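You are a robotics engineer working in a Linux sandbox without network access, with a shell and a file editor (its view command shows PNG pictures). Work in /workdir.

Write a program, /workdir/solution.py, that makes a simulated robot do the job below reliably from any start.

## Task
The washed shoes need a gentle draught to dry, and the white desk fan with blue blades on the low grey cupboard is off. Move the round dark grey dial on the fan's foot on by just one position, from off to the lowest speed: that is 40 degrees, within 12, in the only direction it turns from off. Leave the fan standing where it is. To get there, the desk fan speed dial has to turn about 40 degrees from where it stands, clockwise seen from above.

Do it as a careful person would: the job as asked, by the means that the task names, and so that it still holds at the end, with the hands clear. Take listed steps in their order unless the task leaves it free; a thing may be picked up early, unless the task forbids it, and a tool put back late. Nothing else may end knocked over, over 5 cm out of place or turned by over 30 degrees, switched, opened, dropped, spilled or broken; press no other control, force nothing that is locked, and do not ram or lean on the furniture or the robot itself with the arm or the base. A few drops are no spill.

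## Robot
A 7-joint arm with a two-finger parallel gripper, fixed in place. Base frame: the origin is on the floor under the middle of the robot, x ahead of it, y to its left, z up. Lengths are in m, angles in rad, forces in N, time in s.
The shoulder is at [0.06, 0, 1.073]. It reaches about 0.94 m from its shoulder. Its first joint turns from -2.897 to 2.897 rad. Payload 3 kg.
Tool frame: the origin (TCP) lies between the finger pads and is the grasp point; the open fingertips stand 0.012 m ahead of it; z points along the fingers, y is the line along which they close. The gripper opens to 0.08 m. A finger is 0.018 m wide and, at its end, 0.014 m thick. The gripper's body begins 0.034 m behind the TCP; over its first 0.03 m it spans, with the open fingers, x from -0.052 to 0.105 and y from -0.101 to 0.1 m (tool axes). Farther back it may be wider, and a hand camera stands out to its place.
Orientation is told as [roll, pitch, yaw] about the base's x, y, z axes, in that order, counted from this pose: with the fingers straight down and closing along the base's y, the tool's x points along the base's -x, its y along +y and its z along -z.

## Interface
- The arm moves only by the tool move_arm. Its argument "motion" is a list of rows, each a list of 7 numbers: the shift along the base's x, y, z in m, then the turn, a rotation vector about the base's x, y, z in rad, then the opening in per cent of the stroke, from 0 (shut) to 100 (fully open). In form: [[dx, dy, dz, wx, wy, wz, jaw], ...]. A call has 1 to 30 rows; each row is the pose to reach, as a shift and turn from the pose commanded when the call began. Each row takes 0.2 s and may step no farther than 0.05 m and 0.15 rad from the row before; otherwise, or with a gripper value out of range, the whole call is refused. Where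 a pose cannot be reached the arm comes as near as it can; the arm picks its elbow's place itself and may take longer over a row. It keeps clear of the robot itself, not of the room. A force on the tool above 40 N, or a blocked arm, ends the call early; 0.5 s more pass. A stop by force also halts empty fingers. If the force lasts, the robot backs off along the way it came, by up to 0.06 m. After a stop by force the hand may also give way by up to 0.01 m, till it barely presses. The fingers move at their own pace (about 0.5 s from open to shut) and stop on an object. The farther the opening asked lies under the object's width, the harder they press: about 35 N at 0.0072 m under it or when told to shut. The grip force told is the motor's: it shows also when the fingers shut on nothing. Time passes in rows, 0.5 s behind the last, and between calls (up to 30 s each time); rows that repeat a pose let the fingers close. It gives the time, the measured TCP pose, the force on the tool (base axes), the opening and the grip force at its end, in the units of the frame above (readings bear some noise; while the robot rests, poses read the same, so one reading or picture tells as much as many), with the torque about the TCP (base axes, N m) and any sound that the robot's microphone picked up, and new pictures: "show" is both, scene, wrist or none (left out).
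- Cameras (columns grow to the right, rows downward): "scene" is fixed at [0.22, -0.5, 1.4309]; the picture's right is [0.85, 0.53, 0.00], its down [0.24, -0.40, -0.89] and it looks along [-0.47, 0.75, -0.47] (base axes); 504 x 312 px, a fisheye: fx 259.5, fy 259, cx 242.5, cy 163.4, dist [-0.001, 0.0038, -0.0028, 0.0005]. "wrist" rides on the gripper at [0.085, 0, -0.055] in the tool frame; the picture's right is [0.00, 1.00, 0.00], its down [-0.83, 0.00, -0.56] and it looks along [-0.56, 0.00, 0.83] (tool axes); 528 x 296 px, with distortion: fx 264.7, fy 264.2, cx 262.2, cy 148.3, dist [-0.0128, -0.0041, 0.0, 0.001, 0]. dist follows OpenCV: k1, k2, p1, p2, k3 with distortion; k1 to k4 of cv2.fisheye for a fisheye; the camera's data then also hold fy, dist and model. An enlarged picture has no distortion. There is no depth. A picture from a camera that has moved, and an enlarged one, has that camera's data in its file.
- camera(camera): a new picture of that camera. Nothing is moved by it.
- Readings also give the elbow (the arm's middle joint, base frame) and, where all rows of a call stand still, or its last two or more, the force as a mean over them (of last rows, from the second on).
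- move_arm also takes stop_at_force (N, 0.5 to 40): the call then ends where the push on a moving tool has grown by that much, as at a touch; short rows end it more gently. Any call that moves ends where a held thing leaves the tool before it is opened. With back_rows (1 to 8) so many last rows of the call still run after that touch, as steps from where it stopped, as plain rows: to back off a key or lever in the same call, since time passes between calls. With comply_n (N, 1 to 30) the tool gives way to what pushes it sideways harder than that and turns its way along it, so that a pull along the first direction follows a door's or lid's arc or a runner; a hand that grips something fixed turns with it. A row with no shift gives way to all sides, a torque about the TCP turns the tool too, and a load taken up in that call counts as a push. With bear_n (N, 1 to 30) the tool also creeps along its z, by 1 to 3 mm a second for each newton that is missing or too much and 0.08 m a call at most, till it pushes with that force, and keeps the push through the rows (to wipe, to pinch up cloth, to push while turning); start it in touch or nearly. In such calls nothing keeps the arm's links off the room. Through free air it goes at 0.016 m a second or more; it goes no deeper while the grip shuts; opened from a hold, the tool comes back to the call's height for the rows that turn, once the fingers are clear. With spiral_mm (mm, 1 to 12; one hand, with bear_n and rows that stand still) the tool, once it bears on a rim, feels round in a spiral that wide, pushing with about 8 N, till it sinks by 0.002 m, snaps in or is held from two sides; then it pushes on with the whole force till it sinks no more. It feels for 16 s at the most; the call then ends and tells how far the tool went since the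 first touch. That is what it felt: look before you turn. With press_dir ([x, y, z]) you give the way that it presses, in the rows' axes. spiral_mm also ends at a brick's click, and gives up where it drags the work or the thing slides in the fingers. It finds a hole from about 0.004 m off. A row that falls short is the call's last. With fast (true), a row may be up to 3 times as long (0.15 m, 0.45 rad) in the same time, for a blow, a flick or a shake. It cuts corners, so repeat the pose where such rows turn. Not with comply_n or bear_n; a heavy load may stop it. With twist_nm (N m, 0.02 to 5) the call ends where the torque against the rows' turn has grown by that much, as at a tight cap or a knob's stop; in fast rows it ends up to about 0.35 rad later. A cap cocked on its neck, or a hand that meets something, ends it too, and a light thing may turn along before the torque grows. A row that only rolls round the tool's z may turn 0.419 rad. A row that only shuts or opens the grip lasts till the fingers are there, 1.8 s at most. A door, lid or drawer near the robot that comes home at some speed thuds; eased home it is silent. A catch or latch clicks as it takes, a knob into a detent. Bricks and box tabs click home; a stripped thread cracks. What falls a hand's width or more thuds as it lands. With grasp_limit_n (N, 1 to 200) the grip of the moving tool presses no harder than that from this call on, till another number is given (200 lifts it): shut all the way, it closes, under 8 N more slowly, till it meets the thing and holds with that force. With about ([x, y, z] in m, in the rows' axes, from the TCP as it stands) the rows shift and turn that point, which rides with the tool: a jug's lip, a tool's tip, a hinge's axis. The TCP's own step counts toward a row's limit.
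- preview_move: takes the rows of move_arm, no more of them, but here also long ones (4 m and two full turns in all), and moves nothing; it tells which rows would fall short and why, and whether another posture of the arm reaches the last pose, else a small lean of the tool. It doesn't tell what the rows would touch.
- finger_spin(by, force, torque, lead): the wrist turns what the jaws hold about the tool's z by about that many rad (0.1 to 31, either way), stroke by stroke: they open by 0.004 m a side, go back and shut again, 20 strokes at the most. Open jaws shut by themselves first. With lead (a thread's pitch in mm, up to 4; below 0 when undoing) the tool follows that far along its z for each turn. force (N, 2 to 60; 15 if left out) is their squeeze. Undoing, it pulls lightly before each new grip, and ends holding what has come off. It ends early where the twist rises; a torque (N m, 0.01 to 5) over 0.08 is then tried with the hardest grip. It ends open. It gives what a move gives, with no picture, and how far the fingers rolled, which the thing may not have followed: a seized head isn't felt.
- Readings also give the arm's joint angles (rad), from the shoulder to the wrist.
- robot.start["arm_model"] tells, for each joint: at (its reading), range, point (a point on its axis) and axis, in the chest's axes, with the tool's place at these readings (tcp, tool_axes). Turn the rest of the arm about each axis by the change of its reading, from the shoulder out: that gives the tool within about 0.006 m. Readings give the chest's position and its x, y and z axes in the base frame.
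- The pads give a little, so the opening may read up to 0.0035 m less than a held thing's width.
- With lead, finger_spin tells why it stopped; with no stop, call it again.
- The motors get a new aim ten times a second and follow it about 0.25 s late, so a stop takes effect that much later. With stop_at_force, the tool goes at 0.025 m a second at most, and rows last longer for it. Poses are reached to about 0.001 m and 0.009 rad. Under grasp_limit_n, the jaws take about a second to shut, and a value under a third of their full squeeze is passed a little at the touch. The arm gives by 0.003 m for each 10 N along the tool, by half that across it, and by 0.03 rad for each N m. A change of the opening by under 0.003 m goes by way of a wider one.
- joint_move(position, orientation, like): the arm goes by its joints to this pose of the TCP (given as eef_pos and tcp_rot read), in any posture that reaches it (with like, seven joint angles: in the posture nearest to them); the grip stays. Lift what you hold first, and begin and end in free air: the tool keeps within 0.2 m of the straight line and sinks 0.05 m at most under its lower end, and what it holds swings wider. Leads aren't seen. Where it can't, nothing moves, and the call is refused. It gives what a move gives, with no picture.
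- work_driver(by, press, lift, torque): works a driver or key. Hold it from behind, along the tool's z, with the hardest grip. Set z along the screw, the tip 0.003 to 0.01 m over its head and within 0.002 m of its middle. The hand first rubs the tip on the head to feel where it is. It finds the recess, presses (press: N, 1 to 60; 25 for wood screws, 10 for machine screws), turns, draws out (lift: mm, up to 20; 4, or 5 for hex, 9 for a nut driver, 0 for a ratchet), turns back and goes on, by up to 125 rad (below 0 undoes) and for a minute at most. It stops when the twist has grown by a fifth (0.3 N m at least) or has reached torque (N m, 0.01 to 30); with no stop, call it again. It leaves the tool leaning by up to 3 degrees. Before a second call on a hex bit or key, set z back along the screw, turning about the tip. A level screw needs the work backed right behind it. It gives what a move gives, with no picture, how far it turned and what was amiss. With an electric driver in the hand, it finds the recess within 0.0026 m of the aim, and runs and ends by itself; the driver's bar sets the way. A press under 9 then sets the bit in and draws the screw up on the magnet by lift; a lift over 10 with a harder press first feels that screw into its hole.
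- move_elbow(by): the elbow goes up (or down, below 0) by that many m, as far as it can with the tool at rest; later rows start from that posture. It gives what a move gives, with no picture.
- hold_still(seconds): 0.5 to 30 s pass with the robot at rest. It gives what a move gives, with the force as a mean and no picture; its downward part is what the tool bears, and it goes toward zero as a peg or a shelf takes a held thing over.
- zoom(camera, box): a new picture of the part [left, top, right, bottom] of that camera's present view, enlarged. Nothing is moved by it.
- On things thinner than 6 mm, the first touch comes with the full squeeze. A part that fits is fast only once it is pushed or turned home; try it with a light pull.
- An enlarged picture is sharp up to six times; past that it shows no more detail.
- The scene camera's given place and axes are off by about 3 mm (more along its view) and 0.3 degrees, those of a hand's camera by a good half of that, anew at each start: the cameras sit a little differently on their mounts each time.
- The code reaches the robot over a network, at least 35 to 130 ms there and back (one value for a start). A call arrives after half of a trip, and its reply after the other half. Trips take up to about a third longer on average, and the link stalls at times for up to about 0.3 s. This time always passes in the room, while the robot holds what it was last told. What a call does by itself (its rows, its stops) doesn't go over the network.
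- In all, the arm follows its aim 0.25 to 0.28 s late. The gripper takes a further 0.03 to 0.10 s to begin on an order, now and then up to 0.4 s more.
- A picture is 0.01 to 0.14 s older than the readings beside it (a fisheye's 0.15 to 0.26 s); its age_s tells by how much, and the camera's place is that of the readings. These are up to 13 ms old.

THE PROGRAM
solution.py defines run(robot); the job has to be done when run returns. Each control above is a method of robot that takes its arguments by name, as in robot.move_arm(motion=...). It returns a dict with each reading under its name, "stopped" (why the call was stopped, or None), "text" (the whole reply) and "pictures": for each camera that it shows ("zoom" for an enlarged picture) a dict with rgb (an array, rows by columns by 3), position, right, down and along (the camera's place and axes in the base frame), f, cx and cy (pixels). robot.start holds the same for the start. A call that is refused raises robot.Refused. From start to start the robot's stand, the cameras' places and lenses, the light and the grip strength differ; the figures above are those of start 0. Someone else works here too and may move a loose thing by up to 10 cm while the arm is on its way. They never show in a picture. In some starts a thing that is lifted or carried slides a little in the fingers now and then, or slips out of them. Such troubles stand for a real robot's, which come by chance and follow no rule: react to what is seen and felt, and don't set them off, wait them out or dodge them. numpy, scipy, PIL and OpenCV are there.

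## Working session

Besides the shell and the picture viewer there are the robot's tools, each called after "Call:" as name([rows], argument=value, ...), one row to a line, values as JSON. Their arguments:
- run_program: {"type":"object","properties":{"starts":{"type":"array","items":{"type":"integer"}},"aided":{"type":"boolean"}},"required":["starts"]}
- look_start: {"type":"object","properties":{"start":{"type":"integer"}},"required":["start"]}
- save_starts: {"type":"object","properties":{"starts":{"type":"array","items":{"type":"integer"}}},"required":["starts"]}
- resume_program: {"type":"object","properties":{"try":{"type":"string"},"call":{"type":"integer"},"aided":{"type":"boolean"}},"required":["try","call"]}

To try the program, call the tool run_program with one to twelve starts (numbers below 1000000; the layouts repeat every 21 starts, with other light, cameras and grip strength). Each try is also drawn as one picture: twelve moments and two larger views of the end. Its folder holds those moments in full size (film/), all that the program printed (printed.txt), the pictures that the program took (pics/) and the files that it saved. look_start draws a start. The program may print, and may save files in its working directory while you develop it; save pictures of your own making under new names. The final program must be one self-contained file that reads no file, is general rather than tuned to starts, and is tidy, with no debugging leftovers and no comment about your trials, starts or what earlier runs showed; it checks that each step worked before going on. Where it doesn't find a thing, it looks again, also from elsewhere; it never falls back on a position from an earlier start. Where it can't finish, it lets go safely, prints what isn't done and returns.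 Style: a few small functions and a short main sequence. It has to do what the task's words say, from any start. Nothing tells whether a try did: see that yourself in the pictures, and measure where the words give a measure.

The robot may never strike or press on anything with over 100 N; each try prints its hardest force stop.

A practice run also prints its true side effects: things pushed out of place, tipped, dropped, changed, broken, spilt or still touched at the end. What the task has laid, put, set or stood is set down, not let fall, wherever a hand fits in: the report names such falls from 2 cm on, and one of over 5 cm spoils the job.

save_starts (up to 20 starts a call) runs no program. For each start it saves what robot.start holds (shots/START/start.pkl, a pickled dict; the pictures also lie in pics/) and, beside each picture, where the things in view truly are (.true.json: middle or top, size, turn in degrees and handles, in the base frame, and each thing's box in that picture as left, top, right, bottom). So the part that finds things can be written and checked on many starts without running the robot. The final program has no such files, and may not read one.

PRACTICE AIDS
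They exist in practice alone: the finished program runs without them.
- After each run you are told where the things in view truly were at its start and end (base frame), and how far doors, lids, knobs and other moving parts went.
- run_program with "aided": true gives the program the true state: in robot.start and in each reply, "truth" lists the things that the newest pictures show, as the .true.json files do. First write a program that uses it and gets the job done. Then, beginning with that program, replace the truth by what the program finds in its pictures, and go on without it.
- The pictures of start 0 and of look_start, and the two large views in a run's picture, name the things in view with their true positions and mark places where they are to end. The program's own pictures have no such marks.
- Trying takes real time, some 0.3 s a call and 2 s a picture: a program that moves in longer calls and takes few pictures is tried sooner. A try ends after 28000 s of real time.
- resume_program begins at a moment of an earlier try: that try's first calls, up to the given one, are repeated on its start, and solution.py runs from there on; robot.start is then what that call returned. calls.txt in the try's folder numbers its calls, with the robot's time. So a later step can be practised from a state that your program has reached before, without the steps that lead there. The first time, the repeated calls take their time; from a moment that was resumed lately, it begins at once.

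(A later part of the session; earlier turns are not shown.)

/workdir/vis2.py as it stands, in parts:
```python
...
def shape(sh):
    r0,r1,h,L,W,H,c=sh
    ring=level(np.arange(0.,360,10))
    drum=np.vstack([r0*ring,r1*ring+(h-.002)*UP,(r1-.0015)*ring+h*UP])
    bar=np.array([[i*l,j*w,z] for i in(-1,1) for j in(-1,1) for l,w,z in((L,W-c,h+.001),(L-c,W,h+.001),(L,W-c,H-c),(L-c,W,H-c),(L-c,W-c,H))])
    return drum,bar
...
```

```bash
cd /workdir; cat > solution.py <<'E'
"""Turn the desk fan's dial from off to the lowest speed.

The fan's cage overhangs the dial, so the hand reaches in at a slant, pinches
the dial's drum and swings round the dial's upright axis. Angles are in degrees.
"""
from collections import namedtuple

import cv2
import numpy as np
from scipy.ndimage import map_coordinates
from scipy.optimize import least_squares
from scipy.spatial.transform import Rotation

UP = np.array([0.0, 0.0, 1.0])
FINGERS_DOWN = np.diag([-1.0, 1.0, -1.0])
FINGERTIP = np.array([0.009, 0.0, 0.012])  # the tips' edge on the camera's side, in tool axes
PAD_THICKNESS = 0.010
OPEN, AJAR, SHUT = 100, 70, 0

STEP, TOLERANCE = 40, 12
AIM = STEP + 3  # just past the mark, so that the switch makes contact
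DIAL_WIDTH = 0.032
FOOT_RADIUS, FOOT_BEHIND_DIAL, HUB_OVER_DIAL = 0.11, 0.07, 0.23

# Poses of the hand about the dial. Headings count from the line from dial to stem.
Station = namedtuple("Station", "heading dip bearing back rise")
VIEW = Station(-55, 76, -55, 0.20, 0.20)
FRONT = Station(-20, 74, -20, 0.16, 0.18)
ABOVE = Station(-48, 68, -58, 0.15, 0.13)
BEFORE = Station(-48, 42, -58, 0.06, 0.03)
MID_SWING = -33

# place: the middle of the dial's base; rear: the heading from dial to stem; setting: clockwise from off.
Dial = namedtuple("Dial", "place rear setting")


class Trouble(Exception):
    """A step did not work."""


# ---------------------------------------------------------------- geometry

def level(heading):
    """Level unit vectors with the given headings."""
    a = np.radians(heading)
    return np.stack([np.cos(a), np.sin(a), 0 * a], -1)


def tool_axes(heading, dip):
    """The tool pointing that way and that far below the horizon, its fingers closing level."""
    z = level(heading) * np.cos(np.radians(dip)) - UP * np.sin(np.radians(dip))
    y = level(heading + 90)
    return np.column_stack([np.cross(y, z), y, z])


def pose_at(dial, station):
    place = dial.place - station.back * level(dial.rear + station.bearing) + station.rise * UP
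    return place, tool_axes(dial.rear + station.heading, station.dip)


def astride(dial, heading):
    """The pose with the pads on either side of the drum and the tips just clear of the foot."""
    return pose_at(dial, Station(heading, BEFORE.dip, heading, 0.003, 0.0175))


def dial_shape():
    """The corners of the dial's two convex parts: a drum, and a bar across its top."""
    ring = level(np.arange(0.0, 360, 10))
    drum = np.vstack([r * ring + z * UP for r, z in ((0.016, 0), (0.015, 0.012), (0.0135, 0.014))])
    corners = [(0.0149, 0.0037, 0.015), (0.014, 0.0046, 0.015), (0.0149, 0.0037, 0.024),
               (0.014, 0.0046, 0.024), (0.014, 0.0037, 0.025)]
    return drum, np.array([(i * x, j * y, z) for x, y, z in corners for i in (-1, 1) for j in (-1, 1)])


# ---------------------------------------------------------------- pictures

def project(pic, points):
    rays = points - pic["position"]
    flat = np.stack([rays @ pic["right"], rays @ pic["down"]], -1) / (rays @ pic["along"])[..., None]
    return pic["f"] * flat + (pic["cx"], pic["cy"])


def unproject(pic, pixel, scale):
    """The point seen at that pixel, at the depth where a metre spans `scale` pixels."""
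    u, v = pixel - (pic["cx"], pic["cy"])
    return pic["position"] + (u * pic["right"] + v * pic["down"] + pic["f"] * pic["along"]) / scale


def scale_at(pic, point):
    return pic["f"] / ((point - pic["position"]) @ pic["along"])


def sample(image, pixels, mode="constant"):
    return map_coordinates(image.astype(float), [pixels[..., 1], pixels[..., 0]], order=1, mode=mode)


def brightness(pic):
    return cv2.GaussianBlur(np.log(pic["rgb"].mean(2) + 5), (0, 0), 1.0)


def blue(pic):
    """The blue pixels, whatever the camera's colour cast."""
    rgb = np.log(cv2.blur(pic["rgb"], (3, 3)) + 10.0)
    excess = rgb[..., 2:] - rgb[..., :2]
    return (excess - np.median(excess, (0, 1)) > (0.25, 0.05)).all(2)


def blade_patch(pic, place):
    """How blue the picture is on a grid over the blades of a fan with its dial at `place`."""
    grid = np.mgrid[-0.11:0.11:23j, -0.11:0.11:23j, -0.11:0.11:23j].reshape(3, -1).T
    ball = grid[np.linalg.norm(grid, axis=1) < 0.11]
    return sample(blue(pic), project(pic, place + HUB_OVER_DIAL * UP + ball))


def dark_spots(pic):
    """Where the dial would stand for each compact dark patch on a lighter ground, sharpest first."""
    grey = brightness(pic)
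    slope = np.log(np.hypot(*np.gradient(grey)) + 1e-4)
    found, kept = [], []
    for cut in np.arange(grey.min(), grey.max(), 0.03):
        for line in cv2.findContours(np.uint8(grey < cut), cv2.RETR_LIST, cv2.CHAIN_APPROX_NONE)[0]:
            area = -cv2.contourArea(line, oriented=True)
            if 40 < area < 2500 and area > 0.8 * cv2.contourArea(cv2.convexHull(line)):
                found.append((slope[line[:, 0, 1], line[:, 0, 0]].mean(), line[:, 0].mean(0), area ** 0.5 + 1))
    for _, middle, size in sorted(found, key=lambda spot: -spot[0]):
        if all(np.linalg.norm(middle - other) > size / 2 for other, _ in kept):
            kept.append((middle, size))
    return [unproject(pic, middle, size / DIAL_WIDTH) - 0.01 * UP for middle, size in kept]


def draw(pic, fit, points):
    """The pixels of points of the dial's shape, placed by fit = (x, y, z, heading of the bar)."""
    return project(pic, fit[:3] + points @ np.array([level(fit[3]), level(fit[3] + 90), UP]))


def outline(pic, fit):
    """Points of the dial's shape along its outline in the picture, and the outward normals there."""
    parts = [part[cv2.convexHull(np.float32(draw(pic, fit, part)), returnPoints=False)[:, 0]]
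             for part in dial_shape()]
    points, normals = [], []
    for part, other in (parts, parts[::-1]):
        ring, cover = np.vstack([part, part[0]]), np.float32(draw(pic, fit, other))
        sides = np.diff(draw(pic, fit, ring), axis=0)
        lengths = np.linalg.norm(sides, axis=1)
        marks = np.r_[0, np.cumsum(lengths)]
        stops = np.linspace(0, marks[-1], 90, endpoint=False)
        along = np.stack([np.interp(stops, marks, axis) for axis in ring.T], -1)
        outward = (sides[:, ::-1] * (1, -1) / lengths[:, None])[np.searchsorted(marks, stops, "right") - 1]
        shown = [cv2.pointPolygonTest(cover, pixel, False) < 0 for pixel in draw(pic, fit, along).tolist()]
        points.append(along[shown])
        normals.append(outward[shown])
    return np.vstack(points), np.vstack(normals)


def snap_to_edges(pic, slopes, fit):
    """Pull the dial's outline onto the picture's edges. Gives the share that lies on one, and the fit."""
    scale = scale_at(pic, fit[:3])
    bounds = fit - (0.15, 0.15, 0.15, 180), fit + (0.15, 0.15, 0.15, 180)
    for reach in scale * np.array([0.007, 0.005, 0.004, 0.003, 0.002, 0.0015, 0.0015]):
        points, normals = outline(pic, fit)
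        probes = draw(pic, fit, points) + np.linspace(-reach, reach, 41)[:, None, None] * normals
        rise = sample(slopes[1], probes) * normals[:, 0] + sample(slopes[0], probes) * normals[:, 1]
        edges = probes[rise.argmax(0), np.arange(len(points))]
        result = least_squares(lambda x: ((draw(pic, x, points) - edges) * normals).sum(1), fit, bounds=bounds,
                               loss="cauchy", f_scale=0.15 * reach, x_scale=(1e-3, 1e-3, 1e-3, 4), max_nfev=10)
        fit = result.x
    return np.mean((abs(result.fun) < 0.0004 * scale) & (rise.max(0) > 0.01)), fit


def foot_heading(pic, place):
    """The heading from the dial to the middle of the foot: where a pale disc's rim fits best."""
    headings, spokes = np.arange(0, 360, 0.5), level(np.arange(0.0, 360, 3))
    nearer = spokes @ (pic["position"] - place) > 0
    rims = place + FOOT_BEHIND_DIAL * level(headings)[:, None] - np.where(nearer, 0.033, 0.023)[:, None] * UP
    inside, outside = (sample(brightness(pic), project(pic, rims + (FOOT_RADIUS + off) * spokes), "nearest")
                       for off in (-0.003, 0.003))
    return headings[np.clip(inside - outside, -0.4, 0.4).mean(1).argmax()]


def seen_fingertips(pic, tips, across, width):
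    """Where the picture puts the point `tips`, midway between the ends of the two black pads."""
    grey, ends = brightness(pic), []
    for side in (-0.5, 0.5):
        due = project(pic, tips + side * (width + PAD_THICKNESS) * across)
        pixels = due + np.stack(np.meshgrid(np.arange(-40, 40, 0.25), np.arange(-25, 45, 0.25)), -1)
        patch = sample(grey, pixels, "nearest")
        black = patch < np.percentile(patch, 5) + 0.6
        _, labels, stats, _ = cv2.connectedComponentsWithStats(np.uint8(black))
        pad = pixels[labels == 1 + stats[1:, cv2.CC_STAT_AREA].argmax()]
        end = np.percentile(pad[:, 1], 0.5)
        ends.append((pad[pad[:, 1] < end + 5, 0].mean(), end))
    ends = np.array(ends)
    return unproject(pic, ends.mean(0), np.linalg.norm(ends[1] - ends[0]) / (width + PAD_THICKNESS))


# ---------------------------------------------------------------- the arm

class Arm:
    """Moves the tool to poses in the base frame and checks that it got there."""

    def __init__(self, robot):
        self.robot, self.reading = robot, robot.start
        self.shoulder = np.add(robot.start["chest position"], robot.start["arm_model"]["point"][0])
        self.aim = self.pose()

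    def pose(self):
        turn = Rotation.from_euler("xyz", self.reading["tcp_rot"])
        return np.array(self.reading["eef_pos"]), turn.as_matrix() @ FINGERS_DOWN

    def picture(self):
        return self.robot.camera(camera="wrist")["pictures"]["wrist"]

    def move(self, goal, jaw, pace=0.03, **options):
        """Go straight to the pose, by `pace` m or four times as many rad a row."""
        shift = goal[0] - self.aim[0]
        turn = Rotation.from_matrix(goal[1] @ self.aim[1].T).as_rotvec()
        count = min(30, 1 + int(max(np.linalg.norm(shift), np.linalg.norm(turn) / 4) / pace))
        rows = [[*(shift * k / count), *(turn * k / count), jaw] for k in range(1, count + 1)]
        self.arrive(self.robot.move_arm(motion=rows, **options), goal)

    def travel(self, goal, posture):
        """Go through free air into a posture whose first joint counts from the goal's bearing."""
        x, y, _ = goal[0] - self.shoulder
        angles = Rotation.from_matrix(goal[1] @ FINGERS_DOWN).as_euler("xyz")
        like = [np.arctan2(y, x) + posture[0], *posture[1:]]
        self.arrive(self.robot.joint_move(position=list(goal[0]), orientation=list(angles), like=like), goal)

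    def arrive(self, reading, goal):
        self.reading, self.aim = reading, goal
        place, axes = self.pose()
        short = np.linalg.norm(place - goal[0]) > 0.008 or Rotation.from_matrix(axes @ goal[1].T).magnitude() > 0.04
        if reading["stopped"] or short:
            self.aim = place, axes
            raise Trouble(reading["stopped"] or "the hand fell short of its pose")


# ---------------------------------------------------------------- looking

def measure(arm, pic, place):
    """Fit the dial's shape to an enlarged view of `place`. Gives None if no dial is there."""
    middle, size = project(pic, place + 0.012 * UP), pic["rgb"].shape[1::-1]
    half = max(25, 0.04 * scale_at(pic, place))
    box = np.clip([middle - half, middle + half], 0, size).astype(int)
    if (box[1] - box[0]).min() < half:
        return None
    zoom = arm.robot.zoom(camera="wrist", box=box.ravel().tolist())["pictures"]["zoom"]
    slopes = np.gradient(brightness(zoom))
    share, fit = max((snap_to_edges(zoom, slopes, np.r_[place, bar]) for bar in range(0, 180, 30)),
                     key=lambda result: result[0])
    return fit if share > 0.65 else None


def look(arm, near=None):
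    """The dial as seen from here: one near the given place or, with none given, one under blue blades."""
    pic = arm.picture()
    spots = [spot for spot in dark_spots(pic) if np.linalg.norm(spot - arm.shoulder) < 1.2]
    if near is None:
        spots = [spot for spot in spots if blade_patch(pic, spot).mean() > 0.015]
    else:
        spots = [spot for spot in spots if np.linalg.norm(spot - near) < 0.15]
    for spot in spots[:4]:
        fit = measure(arm, pic, spot)
        if fit is not None:
            rear = foot_heading(pic, fit[:3])
            return Dial(fit[:3], rear, (rear - fit[3] + 30) % 180 - 30)
    return None


def search(arm):
    """Raise the hand and look about, ever farther to either side, till the dial is seen."""
    place, axes = arm.aim
    centre = arm.shoulder + 0.15 * UP
    arm.move((np.r_[place[:2], centre[2]], axes), OPEN)
    first = np.degrees(np.arctan2(place[1] - centre[1], place[0] - centre[0]))
    for dip, bearings in ((76, range(-80, 81, 20)), (68, range(-70, 71, 20))):
        for bearing in sorted(bearings, key=lambda b: abs(b - first)):
            try:
                arm.travel((centre + 0.4 * level(bearing), tool_axes(bearing, dip)), (0, -0.65, 0, 2.35, 0, 1.2, 0))
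            except arm.robot.Refused:
                continue
            dial = look(arm)
            if dial:
                return dial
    raise Trouble("the fan's dial is nowhere to be seen")


def inspect(arm, dial):
    """Read the dial from the viewing station, searching for it anew if it has gone."""
    for _ in range(4):
        dial = dial or search(arm)
        if np.linalg.norm(arm.aim[0] - pose_at(dial, VIEW)[0]) > 0.03:
            arm.travel(pose_at(dial, VIEW), (-0.55, 0.1, 0.5, 2.1, 0.15, 0.7, -0.7))
        dial = look(arm, dial.place) or look(arm, dial.place)
        if dial and np.linalg.norm(arm.aim[0] - pose_at(dial, VIEW)[0]) < 0.05:
            return dial
    raise Trouble("the dial could not be read from close by")


def blades_turn(arm, dial):
    """Whether the blue blades change their place from picture to picture."""
    first = blade_patch(arm.picture(), dial.place)
    return any(np.mean(abs(blade_patch(arm.picture(), dial.place) - first) > 0.9) > 0.015 for _ in range(4))


def sight(arm, dial):
    """Place the dial against the fingertips in one picture, which cancels the camera's mounting error."""
    pic, (place, axes) = arm.picture(), arm.pose()
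    fit = measure(arm, pic, dial.place)
    if fit is None or np.linalg.norm(fit[:3] - dial.place) > 0.012:
        raise Trouble("the dial is not where it was last seen")
    tips = place + axes @ FINGERTIP
    error = seen_fingertips(pic, tips, axes[:, 1], arm.reading["width"]) - tips
    if np.linalg.norm(error) > 0.015:
        raise Trouble("the fingertips could not be made out")
    return dial._replace(place=fit[:3] - error)


# ---------------------------------------------------------------- turning

def lower_elbow(arm):
    """Roll the forearm till the bulge at its wrist end faces away from the fan's cage."""
    for _ in range(10):
        if arm.reading["joint angles"][4] < -0.42:
            return
        arm.reading = arm.robot.move_elbow(by=-0.02)
    raise Trouble("the forearm would not clear the fan's cage")


def twist(arm, dial, angle):
    """With the fingers astride the dial, pinch it and turn it clockwise by the angle."""
    first, last = astride(dial, MID_SWING + angle / 2), astride(dial, MID_SWING - angle / 2)
    arm.move(first, AJAR, pace=0.015, stop_at_force=5)
    arm.move(first, SHUT, grasp_limit_n=20)
    if arm.reading["gripper_force"] < 8:
        arm.reading = arm.robot.hold_still(seconds=1)
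    if abs(arm.reading["width"] - DIAL_WIDTH) > 0.005:
        raise Trouble("the fingers did not close on the dial")
    arm.move(last, SHUT, pace=0.012, stop_at_force=15, twist_nm=0.5)


def withdraw(arm, way):
    """Let go, then back out through the poses by which the hand came in."""
    for _ in range(3):
        if arm.reading["width"] > DIAL_WIDTH + 0.015:
            break
        arm.move(arm.aim, AJAR)
    else:
        raise Trouble("the fingers did not open")
    for pose in reversed(way):
        arm.move(pose, AJAR, pace=0.02)


def turn_dial(arm, dial, angle):
    """From the viewing station, reach under the cage, try to turn the dial, and come back."""
    way = [arm.aim]
    try:
        arm.move(pose_at(dial, FRONT), AJAR)
        lower_elbow(arm)
        arm.move(pose_at(dial, ABOVE), AJAR)
        way.append(arm.aim)
        if measure(arm, arm.picture(), dial.place) is None:
            raise Trouble("the dial is not where it was last seen")
        arm.move(pose_at(dial, BEFORE), AJAR, stop_at_force=5)
        way.append(arm.aim)
        dial = sight(arm, dial)
        arm.move(astride(dial, BEFORE.heading), AJAR, stop_at_force=5)
        way.append(arm.aim)
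        twist(arm, dial, angle)
    except (Trouble, arm.robot.Refused) as trouble:
        print("Backing out:", trouble)
    withdraw(arm, way)


def run(robot):
    arm = Arm(robot)
    try:
        dial = inspect(arm, None)
        for _ in range(4):
            angle = AIM if abs(dial.setting) < 8 else AIM - dial.setting
            turn_dial(arm, dial, np.clip(angle, -AIM, AIM) if abs(angle) > 3 else 3)
            dial = inspect(arm, dial)
            if abs(dial.setting - STEP) < TOLERANCE - 3 and blades_turn(arm, dial):
                print(f"Done: the dial reads {dial.setting:.0f} degrees and the blades turn.")
                return
        raise Trouble(f"the dial reads {dial.setting:.0f} degrees")
    except (Trouble, robot.Refused) as trouble:
        print("Not done: the fan is not seen to run at its lowest speed;", trouble)
E
cat > t4.py <<'E'
import solution as S,numpy as np,pickle,time,glob
np.set_printoptions(precision=1,suppress=True,linewidth=200)
for s in (0,1,2,3,4,5,8,10,12,17):
    print(s,end=':')
    d=pickle.load(open(f'runs/007_start{s}/data.pkl','rb'))
    for x in d:
        if x['tag'] not in('survey','side','side2','low'):continue
        pic=x['wrist'];T=np.array(x['truth']['pivot']);z=x['zoom']
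        if x['tag']=='low':
            if s in(4,10):continue
            sh,f=max((S.snap_to_edges(z,np.gradient(S.brightness(z)),np.r_[f[:3],b]) for b in range(0,180,30)),key=lambda r:r[0])
            ax=np.column_stack([-.8275*pic['down']-.5614*pic['along'],pic['right'],-.5614*pic['down']+.8275*pic['along']]);p=pic['position']-ax@[.085,0,-.055]
            tips=p+ax@S.FINGERTIP;e=S.seen_fingertips(pic,tips,ax[:,1],.0559)-tips
            R=np.array([pic['right'],pic['down'],pic['along']])
            print(f' LOW {sh:.2f}',R@(f[:3]-e-T)*1000,end='|');continue
        sp=S.dark_spots(pic)
        sp=[p for p in sp if (S.blade_patch(pic,p).mean()>.015 if x['tag']=='survey' else np.linalg.norm(p-T)<.15)]
        k=[i for i,p in enumerate(sp) if np.linalg.norm(S.project(pic,p)-S.project(pic,T))<9]
        if not k or z is None: print(f' -/{len(sp)}',end='|');continue
        p=sp[k[0]];r=[S.snap_to_edges(z,np.gradient(S.brightness(z)),np.r_[p,b]) for b in range(0,180,30)];sh,f=max(r,key=lambda r:r[0])
        rear=S.foot_heading(pic,f[:3])
        print(f" {k[0]}/{len(sp)} b{S.blade_patch(pic,p).mean():.2f} g{np.linalg.norm(p-T)*1e3:.0f} s{sh:.2f}x{sum(a>.65 for a,_ in r)} e{np.linalg.norm(f[:3]-T)*1e3:.0f} r{rear} d{(rear-f[3]+30)%180-30-x['truth']['now']:.1f}",end='|')
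    print()
E
time python3 t4.py
```

```text
0: 1/6 b0.08 g10 s0.79x5 e6 r103.5 d-6.8| -/6| 0/3 b0.02 g3 s0.89x3 e7 r105.5 d-2.9| LOW 0.89 [0.2 0.  2.1]| 0/3 b0.03 g22 s0.80x4 e8 r105.0 d-3.8|
1: -/7| 3/6 b0.10 g6 s0.83x3 e6 r104.0 d-5.2| 0/3 b0.02 g7 s0.93x4 e5 r104.5 d-3.2| LOW 0.90 [ 0.2 -0.5 -1.3]| 0/2 b0.03 g24 s0.77x5 e6 r98.0 d-3.3|
2: -/6| 4/13 b0.07 g5 s0.85x4 e2 r103.5 d-4.1| 0/3 b0.03 g20 s0.87x3 e3 r105.5 d-3.0| LOW 0.85 [ 0.9 -1.   0.3]| 0/3 b0.03 g24 s0.78x4 e2 r105.0 d-2.9|
3: -/0| 0/6 b0.07 g5 s0.80x5 e3 r106.5 d-4.6| 0/2 b0.02 g11 s0.88x3 e3 r106.0 d-2.3| LOW 0.84 [ 0.8 -0.8 -1.1]| 0/1 b0.02 g15 s0.72x4 e4 r105.5 d-3.1|
4: -/0| 1/4 b0.03 g5 s0.89x5 e3 r104.0 d-4.9| 0/2 b0.02 g6 s0.89x3 e3 r105.5 d-2.6| 0/1 b0.03 g27 s0.74x3 e2 r98.5 d-5.6|
5: -/7| -/6| 0/1 b0.02 g14 s0.89x3 e2 r105.5 d-2.9| LOW 0.84 [ 0.1 -0.4 -1.7]| 0/2 b0.02 g19 s0.69x4 e2 r105.0 d-3.8|
8: -/8| 3/7 b0.09 g11 s0.75x4 e2 r104.0 d-6.4| 0/2 b0.03 g17 s0.89x3 e3 r105.5 d-3.1| LOW 0.86 [-0.1 -0.6  0.8]| 0/2 b0.03 g19 s0.77x5 e1 r105.0 d-3.6|
10: 5/7 b0.09 g8 s0.81x3 e4 r104.5 d-4.5| 3/7 b0.10 g35 s0.86x4 e2 r105.5 d-3.3| 0/1 b0.02 g1 s0.89x3 e3 r105.5 d-2.8| 0/1 b0.03 g14 s0.79x5 e4 r102.0 d-2.2|
12: -/7| -/8| 0/1 b0.02 g5 s0.89x3 e2 r106.5 d-1.8| LOW 0.83 [ 0.4 -1.2 -0.7]| 0/2 b0.00 g26 s0.75x3 e3 r106.0 d-2.6|
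17: -/0| 4/9 b0.06 g39 s0.77x5 e7 r106.0 d-15.6| 0/3 b0.02 g12 s0.92x3 e2 r105.0 d-3.5| LOW 0.75 [ 1.  -1.2 -0.6]| 0/2 b0.02 g14 s0.74x5 e3 r104.5 d-3.9|
real	0m18.342s
user	0m17.466s
sys	0m1.327s
```

```bash
cd /workdir && ls && cat solution.py
```

```text
arm.py
clear.py
fa.py
head.py
kin.py
o2.py
ortho.py
pics
runs
scan.py
sets.pkl
sheet.py
sheet_s.png
sheet_w.png
shots
sim.py
solution.py
start0
t1.py
t2.py
t3.py
t4.py
v.png
v2.png
views.py
vis.py
vis2.py
"""Turn the desk fan's dial from off to the lowest speed.

The fan's cage overhangs the dial, so the hand reaches in at a slant, pinches
the dial's drum and swings round the dial's upright axis. Angles are in degrees.
"""
from collections import namedtuple

import cv2
import numpy as np
from scipy.ndimage import map_coordinates
from scipy.optimize import least_squares
from scipy.spatial.transform import Rotation

UP = np.array([0.0, 0.0, 1.0])
FINGERS_DOWN = np.diag([-1.0, 1.0, -1.0])
FINGERTIP = np.array([0.009, 0.0, 0.012])  # the tips' edge on the camera's side, in tool axes
PAD_THICKNESS = 0.010
OPEN, AJAR, SHUT = 100, 70, 0

STEP, TOLERANCE = 40, 12
AIM = STEP + 3  # just past the mark, so that the switch makes contact
DIAL_WIDTH = 0.032
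FOOT_RADIUS, FOOT_BEHIND_DIAL, HUB_OVER_DIAL = 0.11, 0.07, 0.23

# Poses of the hand about the dial. Headings count from the line from dial to stem.
Station = namedtuple("Station", "heading dip bearing back rise")
VIEW = Station(-55, 76, -55, 0.20, 0.20)
FRONT = Station(-20, 74, -20, 0.16, 0.18)
ABOVE = Station(-48, 68, -58, 0.15, 0.13)
BEFORE = Station(-48, 42, -58, 0.06, 0.03)
MID_SWING = -33

# place: the middle of the dial's base; rear: the heading from dial to stem; setting: clockwise from off.
Dial = namedtuple("Dial", "place rear setting")


class Trouble(Exception):
    """A step did not work."""


# ---------------------------------------------------------------- geometry

def level(heading):
    """Level unit vectors with the given headings."""
    a = np.radians(heading)
    return np.stack([np.cos(a), np.sin(a), 0 * a], -1)


def tool_axes(heading, dip):
    """The tool pointing that way and that far below the horizon, its fingers closing level."""
    z = level(heading) * np.cos(np.radians(dip)) - UP * np.sin(np.radians(dip))
    y = level(heading + 90)
    return np.column_stack([np.cross(y, z), y, z])


def pose_at(dial, station):
    place = dial.place - station.back * level(dial.rear + station.bearing) + station.rise * UP
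    return place, tool_axes(dial.rear + station.heading, station.dip)


def astride(dial, heading):
    """The pose with the pads on either side of the drum and the tips just clear of the foot."""
    return pose_at(dial, Station(heading, BEFORE.dip, heading, 0.003, 0.0175))


def dial_shape():
    """The corners of the dial's two convex parts: a drum, and a bar across its top."""
    ring = level(np.arange(0.0, 360, 10))
    drum = np.vstack([r * ring + z * UP for r, z in ((0.016, 0), (0.015, 0.012), (0.0135, 0.014))])
    corners = [(0.0149, 0.0037, 0.015), (0.014, 0.0046, 0.015), (0.0149, 0.0037, 0.024),
               (0.014, 0.0046, 0.024), (0.014, 0.0037, 0.025)]
    return drum, np.array([(i * x, j * y, z) for x, y, z in corners for i in (-1, 1) for j in (-1, 1)])


# ---------------------------------------------------------------- pictures

def project(pic, points):
    rays = points - pic["position"]
    flat = np.stack([rays @ pic["right"], rays @ pic["down"]], -1) / (rays @ pic["along"])[..., None]
    return pic["f"] * flat + (pic["cx"], pic["cy"])


def unproject(pic, pixel, scale):
    """The point seen at that pixel, at the depth where a metre spans `scale` pixels."""
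    u, v = pixel - (pic["cx"], pic["cy"])
    return pic["position"] + (u * pic["right"] + v * pic["down"] + pic["f"] * pic["along"]) / scale


def scale_at(pic, point):
    return pic["f"] / ((point - pic["position"]) @ pic["along"])


def sample(image, pixels, mode="constant"):
    return map_coordinates(image.astype(float), [pixels[..., 1], pixels[..., 0]], order=1, mode=mode)


def brightness(pic):
    return cv2.GaussianBlur(np.log(pic["rgb"].mean(2) + 5), (0, 0), 1.0)


def blue(pic):
    """The blue pixels, whatever the camera's colour cast."""
    rgb = np.log(cv2.blur(pic["rgb"], (3, 3)) + 10.0)
    excess = rgb[..., 2:] - rgb[..., :2]
    return (excess - np.median(excess, (0, 1)) > (0.25, 0.05)).all(2)


def blade_patch(pic, place):
    """How blue the picture is on a grid over the blades of a fan with its dial at `place`."""
    grid = np.mgrid[-0.11:0.11:23j, -0.11:0.11:23j, -0.11:0.11:23j].reshape(3, -1).T
    ball = grid[np.linalg.norm(grid, axis=1) < 0.11]
    return sample(blue(pic), project(pic, place + HUB_OVER_DIAL * UP + ball))


def dark_spots(pic):
    """Where the dial would stand for each compact dark patch on a lighter ground, sharpest first."""
    grey = brightness(pic)
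    slope = np.log(np.hypot(*np.gradient(grey)) + 1e-4)
    found, kept = [], []
    for cut in np.arange(grey.min(), grey.max(), 0.03):
        for line in cv2.findContours(np.uint8(grey < cut), cv2.RETR_LIST, cv2.CHAIN_APPROX_NONE)[0]:
            area = -cv2.contourArea(line, oriented=True)
            if 40 < area < 2500 and area > 0.8 * cv2.contourArea(cv2.convexHull(line)):
                found.append((slope[line[:, 0, 1], line[:, 0, 0]].mean(), line[:, 0].mean(0), area ** 0.5 + 1))
    for _, middle, size in sorted(found, key=lambda spot: -spot[0]):
        if all(np.linalg.norm(middle - other) > size / 2 for other, _ in kept):
            kept.append((middle, size))
    return [unproject(pic, middle, size / DIAL_WIDTH) - 0.01 * UP for middle, size in kept]


def draw(pic, fit, points):
    """The pixels of points of the dial's shape, placed by fit = (x, y, z, heading of the bar)."""
    return project(pic, fit[:3] + points @ np.array([level(fit[3]), level(fit[3] + 90), UP]))


def outline(pic, fit):
    """Points of the dial's shape along its outline in the picture, and the outward normals there."""
    parts = [part[cv2.convexHull(np.float32(draw(pic, fit, part)), returnPoints=False)[:, 0]]
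             for part in dial_shape()]
    points, normals = [], []
    for part, other in (parts, parts[::-1]):
        ring, cover = np.vstack([part, part[0]]), np.float32(draw(pic, fit, other))
        sides = np.diff(draw(pic, fit, ring), axis=0)
        lengths = np.linalg.norm(sides, axis=1)
        marks = np.r_[0, np.cumsum(lengths)]
        stops = np.linspace(0, marks[-1], 90, endpoint=False)
        along = np.stack([np.interp(stops, marks, axis) for axis in ring.T], -1)
        outward = (sides[:, ::-1] * (1, -1) / lengths[:, None])[np.searchsorted(marks, stops, "right") - 1]
        shown = [cv2.pointPolygonTest(cover, pixel, False) < 0 for pixel in draw(pic, fit, along).tolist()]
        points.append(along[shown])
        normals.append(outward[shown])
    return np.vstack(points), np.vstack(normals)


def snap_to_edges(pic, slopes, fit):
    """Pull the dial's outline onto the picture's edges. Gives the share that lies on one, and the fit."""
    scale = scale_at(pic, fit[:3])
    bounds = fit - (0.15, 0.15, 0.15, 180), fit + (0.15, 0.15, 0.15, 180)
    for reach in scale * np.array([0.007, 0.005, 0.004, 0.003, 0.002, 0.0015, 0.0015]):
        points, normals = outline(pic, fit)
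        probes = draw(pic, fit, points) + np.linspace(-reach, reach, 41)[:, None, None] * normals
        rise = sample(slopes[1], probes) * normals[:, 0] + sample(slopes[0], probes) * normals[:, 1]
        edges = probes[rise.argmax(0), np.arange(len(points))]
        result = least_squares(lambda x: ((draw(pic, x, points) - edges) * normals).sum(1), fit, bounds=bounds,
                               loss="cauchy", f_scale=0.15 * reach, x_scale=(1e-3, 1e-3, 1e-3, 4), max_nfev=10)
        fit = result.x
    return np.mean((abs(result.fun) < 0.0004 * scale) & (rise.max(0) > 0.01)), fit


def foot_heading(pic, place):
    """The heading from the dial to the middle of the foot: where a pale disc's rim fits best."""
    headings, spokes = np.arange(0, 360, 0.5), level(np.arange(0.0, 360, 3))
    nearer = spokes @ (pic["position"] - place) > 0
    rims = place + FOOT_BEHIND_DIAL * level(headings)[:, None] - np.where(nearer, 0.033, 0.023)[:, None] * UP
    inside, outside = (sample(brightness(pic), project(pic, rims + (FOOT_RADIUS + off) * spokes), "nearest")
                       for off in (-0.003, 0.003))
    return headings[np.clip(inside - outside, -0.4, 0.4).mean(1).argmax()]


def seen_fingertips(pic, tips, across, width):
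    """Where the picture puts the point `tips`, midway between the ends of the two black pads."""
    grey, ends = brightness(pic), []
    for side in (-0.5, 0.5):
        due = project(pic, tips + side * (width + PAD_THICKNESS) * across)
        pixels = due + np.stack(np.meshgrid(np.arange(-40, 40, 0.25), np.arange(-25, 45, 0.25)), -1)
        patch = sample(grey, pixels, "nearest")
        black = patch < np.percentile(patch, 5) + 0.6
        _, labels, stats, _ = cv2.connectedComponentsWithStats(np.uint8(black))
        pad = pixels[labels == 1 + stats[1:, cv2.CC_STAT_AREA].argmax()]
        end = np.percentile(pad[:, 1], 0.5)
        ends.append((pad[pad[:, 1] < end + 5, 0].mean(), end))
    ends = np.array(ends)
    return unproject(pic, ends.mean(0), np.linalg.norm(ends[1] - ends[0]) / (width + PAD_THICKNESS))


# ---------------------------------------------------------------- the arm

class Arm:
    """Moves the tool to poses in the base frame and checks that it got there."""

    def __init__(self, robot):
        self.robot, self.reading = robot, robot.start
        self.shoulder = np.add(robot.start["chest position"], robot.start["arm_model"]["point"][0])
        self.aim = self.pose()

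    def pose(self):
        turn = Rotation.from_euler("xyz", self.reading["tcp_rot"])
        return np.array(self.reading["eef_pos"]), turn.as_matrix() @ FINGERS_DOWN

    def picture(self):
        return self.robot.camera(camera="wrist")["pictures"]["wrist"]

    def move(self, goal, jaw, pace=0.03, **options):
        """Go straight to the pose, by `pace` m or four times as many rad a row."""
        shift = goal[0] - self.aim[0]
        turn = Rotation.from_matrix(goal[1] @ self.aim[1].T).as_rotvec()
        count = min(30, 1 + int(max(np.linalg.norm(shift), np.linalg.norm(turn) / 4) / pace))
        rows = [[*(shift * k / count), *(turn * k / count), jaw] for k in range(1, count + 1)]
        self.arrive(self.robot.move_arm(motion=rows, **options), goal)

    def travel(self, goal, posture):
        """Go through free air into a posture whose first joint counts from the goal's bearing."""
        x, y, _ = goal[0] - self.shoulder
        angles = Rotation.from_matrix(goal[1] @ FINGERS_DOWN).as_euler("xyz")
        like = [np.arctan2(y, x) + posture[0], *posture[1:]]
        self.arrive(self.robot.joint_move(position=list(goal[0]), orientation=list(angles), like=like), goal)

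    def arrive(self, reading, goal):
        self.reading, self.aim = reading, goal
        place, axes = self.pose()
        short = np.linalg.norm(place - goal[0]) > 0.008 or Rotation.from_matrix(axes @ goal[1].T).magnitude() > 0.04
        if reading["stopped"] or short:
            self.aim = place, axes
            raise Trouble(reading["stopped"] or "the hand fell short of its pose")


# ---------------------------------------------------------------- looking

def measure(arm, pic, place):
    """Fit the dial's shape to an enlarged view of `place`. Gives None if no dial is there."""
    middle, size = project(pic, place + 0.012 * UP), pic["rgb"].shape[1::-1]
    half = max(25, 0.04 * scale_at(pic, place))
    box = np.clip([middle - half, middle + half], 0, size).astype(int)
    if (box[1] - box[0]).min() < half:
        return None
    zoom = arm.robot.zoom(camera="wrist", box=box.ravel().tolist())["pictures"]["zoom"]
    slopes = np.gradient(brightness(zoom))
    share, fit = max((snap_to_edges(zoom, slopes, np.r_[place, bar]) for bar in range(0, 180, 30)),
                     key=lambda result: result[0])
    return fit if share > 0.65 else None


def look(arm, near=None):
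    """The dial as seen from here: one near the given place or, with none given, one under blue blades."""
    pic = arm.picture()
    spots = [spot for spot in dark_spots(pic) if np.linalg.norm(spot - arm.shoulder) < 1.2]
    if near is None:
        spots = [spot for spot in spots if blade_patch(pic, spot).mean() > 0.015]
    else:
        spots = [spot for spot in spots if np.linalg.norm(spot - near) < 0.15]
    for spot in spots[:4]:
        fit = measure(arm, pic, spot)
        if fit is not None:
            rear = foot_heading(pic, fit[:3])
            return Dial(fit[:3], rear, (rear - fit[3] + 30) % 180 - 30)
    return None


def search(arm):
    """Raise the hand and look about, ever farther to either side, till the dial is seen."""
    place, axes = arm.aim
    centre = arm.shoulder + 0.15 * UP
    arm.move((np.r_[place[:2], centre[2]], axes), OPEN)
    first = np.degrees(np.arctan2(place[1] - centre[1], place[0] - centre[0]))
    for dip, bearings in ((76, range(-80, 81, 20)), (68, range(-70, 71, 20))):
        for bearing in sorted(bearings, key=lambda b: abs(b - first)):
            try:
                arm.travel((centre + 0.4 * level(bearing), tool_axes(bearing, dip)), (0, -0.65, 0, 2.35, 0, 1.2, 0))
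            except arm.robot.Refused:
                continue
            dial = look(arm)
            if dial:
                return dial
    raise Trouble("the fan's dial is nowhere to be seen")


def inspect(arm, dial):
    """Read the dial from the viewing station, searching for it anew if it has gone."""
    for _ in range(4):
        dial = dial or search(arm)
        if np.linalg.norm(arm.aim[0] - pose_at(dial, VIEW)[0]) > 0.03:
            arm.travel(pose_at(dial, VIEW), (-0.55, 0.1, 0.5, 2.1, 0.15, 0.7, -0.7))
        dial = look(arm, dial.place) or look(arm, dial.place)
        if dial and np.linalg.norm(arm.aim[0] - pose_at(dial, VIEW)[0]) < 0.05:
            return dial
    raise Trouble("the dial could not be read from close by")


def blades_turn(arm, dial):
    """Whether the blue blades change their place from picture to picture."""
    first = blade_patch(arm.picture(), dial.place)
    return any(np.mean(abs(blade_patch(arm.picture(), dial.place) - first) > 0.9) > 0.015 for _ in range(4))


def sight(arm, dial):
    """Place the dial against the fingertips in one picture, which cancels the camera's mounting error."""
    pic, (place, axes) = arm.picture(), arm.pose()
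    fit = measure(arm, pic, dial.place)
    if fit is None or np.linalg.norm(fit[:3] - dial.place) > 0.012:
        raise Trouble("the dial is not where it was last seen")
    tips = place + axes @ FINGERTIP
    error = seen_fingertips(pic, tips, axes[:, 1], arm.reading["width"]) - tips
    if np.linalg.norm(error) > 0.015:
        raise Trouble("the fingertips could not be made out")
    return dial._replace(place=fit[:3] - error)


# ---------------------------------------------------------------- turning

def lower_elbow(arm):
    """Roll the forearm till the bulge at its wrist end faces away from the fan's cage."""
    for _ in range(10):
        if arm.reading["joint angles"][4] < -0.42:
            return
        arm.reading = arm.robot.move_elbow(by=-0.02)
    raise Trouble("the forearm would not clear the fan's cage")


def twist(arm, dial, angle):
    """With the fingers astride the dial, pinch it and turn it clockwise by the angle."""
    first, last = astride(dial, MID_SWING + angle / 2), astride(dial, MID_SWING - angle / 2)
    arm.move(first, AJAR, pace=0.015, stop_at_force=5)
    arm.move(first, SHUT, grasp_limit_n=20)
    if arm.reading["gripper_force"] < 8:
        arm.reading = arm.robot.hold_still(seconds=1)
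    if abs(arm.reading["width"] - DIAL_WIDTH) > 0.005:
        raise Trouble("the fingers did not close on the dial")
    arm.move(last, SHUT, pace=0.012, stop_at_force=15, twist_nm=0.5)


def withdraw(arm, way):
    """Let go, then back out through the poses by which the hand came in."""
    for _ in range(3):
        if arm.reading["width"] > DIAL_WIDTH + 0.015:
            break
        arm.move(arm.aim, AJAR)
    else:
        raise Trouble("the fingers did not open")
    for pose in reversed(way):
        arm.move(pose, AJAR, pace=0.02)


def turn_dial(arm, dial, angle):
    """From the viewing station, reach under the cage, try to turn the dial, and come back."""
    way = [arm.aim]
    try:
        arm.move(pose_at(dial, FRONT), AJAR)
        lower_elbow(arm)
        arm.move(pose_at(dial, ABOVE), AJAR)
        way.append(arm.aim)
        if measure(arm, arm.picture(), dial.place) is None:
            raise Trouble("the dial is not where it was last seen")
        arm.move(pose_at(dial, BEFORE), AJAR, stop_at_force=5)
        way.append(arm.aim)
        dial = sight(arm, dial)
        arm.move(astride(dial, BEFORE.heading), AJAR, stop_at_force=5)
        way.append(arm.aim)
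        twist(arm, dial, angle)
    except (Trouble, arm.robot.Refused) as trouble:
        print("Backing out:", trouble)
    withdraw(arm, way)


def run(robot):
    arm = Arm(robot)
    try:
        dial = inspect(arm, None)
        for _ in range(4):
            angle = AIM if abs(dial.setting) < 8 else AIM - dial.setting
            turn_dial(arm, dial, np.clip(angle, -AIM, AIM) if abs(angle) > 3 else 3)
            dial = inspect(arm, dial)
            if abs(dial.setting - STEP) < TOLERANCE - 3 and blades_turn(arm, dial):
                print(f"Done: the dial reads {dial.setting:.0f} degrees and the blades turn.")
                return
        raise Trouble(f"the dial reads {dial.setting:.0f} degrees")
    except (Trouble, robot.Refused) as trouble:
        print("Not done: the fan is not seen to run at its lowest speed;", trouble)
```

```bash
cd /workdir && cat t4.py && ls runs | head -80
```

```text
import solution as S,numpy as np,pickle,time,glob
np.set_printoptions(precision=1,suppress=True,linewidth=200)
for s in (0,1,2,3,4,5,8,10,12,17):
    print(s,end=':')
    d=pickle.load(open(f'runs/007_start{s}/data.pkl','rb'))
    for x in d:
        if x['tag'] not in('survey','side','side2','low'):continue
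        pic=x['wrist'];T=np.array(x['truth']['pivot']);z=x['zoom']
        if x['tag']=='low':
            if s in(4,10):continue
            sh,f=max((S.snap_to_edges(z,np.gradient(S.brightness(z)),np.r_[f[:3],b]) for b in range(0,180,30)),key=lambda r:r[0])
            ax=np.column_stack([-.8275*pic['down']-.5614*pic['along'],pic['right'],-.5614*pic['down']+.8275*pic['along']]);p=pic['position']-ax@[.085,0,-.055]
            tips=p+ax@S.FINGERTIP;e=S.seen_fingertips(pic,tips,ax[:,1],.0559)-tips
            R=np.array([pic['right'],pic['down'],pic['along']])
            print(f' LOW {sh:.2f}',R@(f[:3]-e-T)*1000,end='|');continue
        sp=S.dark_spots(pic)
        sp=[p for p in sp if (S.blade_patch(pic,p).mean()>.015 if x['tag']=='survey' else np.linalg.norm(p-T)<.15)]
        k=[i for i,p in enumerate(sp) if np.linalg.norm(S.project(pic,p)-S.project(pic,T))<9]
        if not k or z is None: print(f' -/{len(sp)}',end='|');continue
        p=sp[k[0]];r=[S.snap_to_edges(z,np.gradient(S.brightness(z)),np.r_[p,b]) for b in range(0,180,30)];sh,f=max(r,key=lambda r:r[0])
        rear=S.foot_heading(pic,f[:3])
        print(f" {k[0]}/{len(sp)} b{S.blade_patch(pic,p).mean():.2f} g{np.linalg.norm(p-T)*1e3:.0f} s{sh:.2f}x{sum(a>.65 for a,_ in r)} e{np.linalg.norm(f[:3]-T)*1e3:.0f} r{rear} d{(rear-f[3]+30)%180-30-x['truth']['now']:.1f}",end='|')
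    print()
002_start9
003_start12
004_start9
005_start9
006_start9
007_start0
007_start1
007_start10
007_start12
007_start17
007_start2
007_start3
007_start4
007_start5
007_start8
008_start1
```

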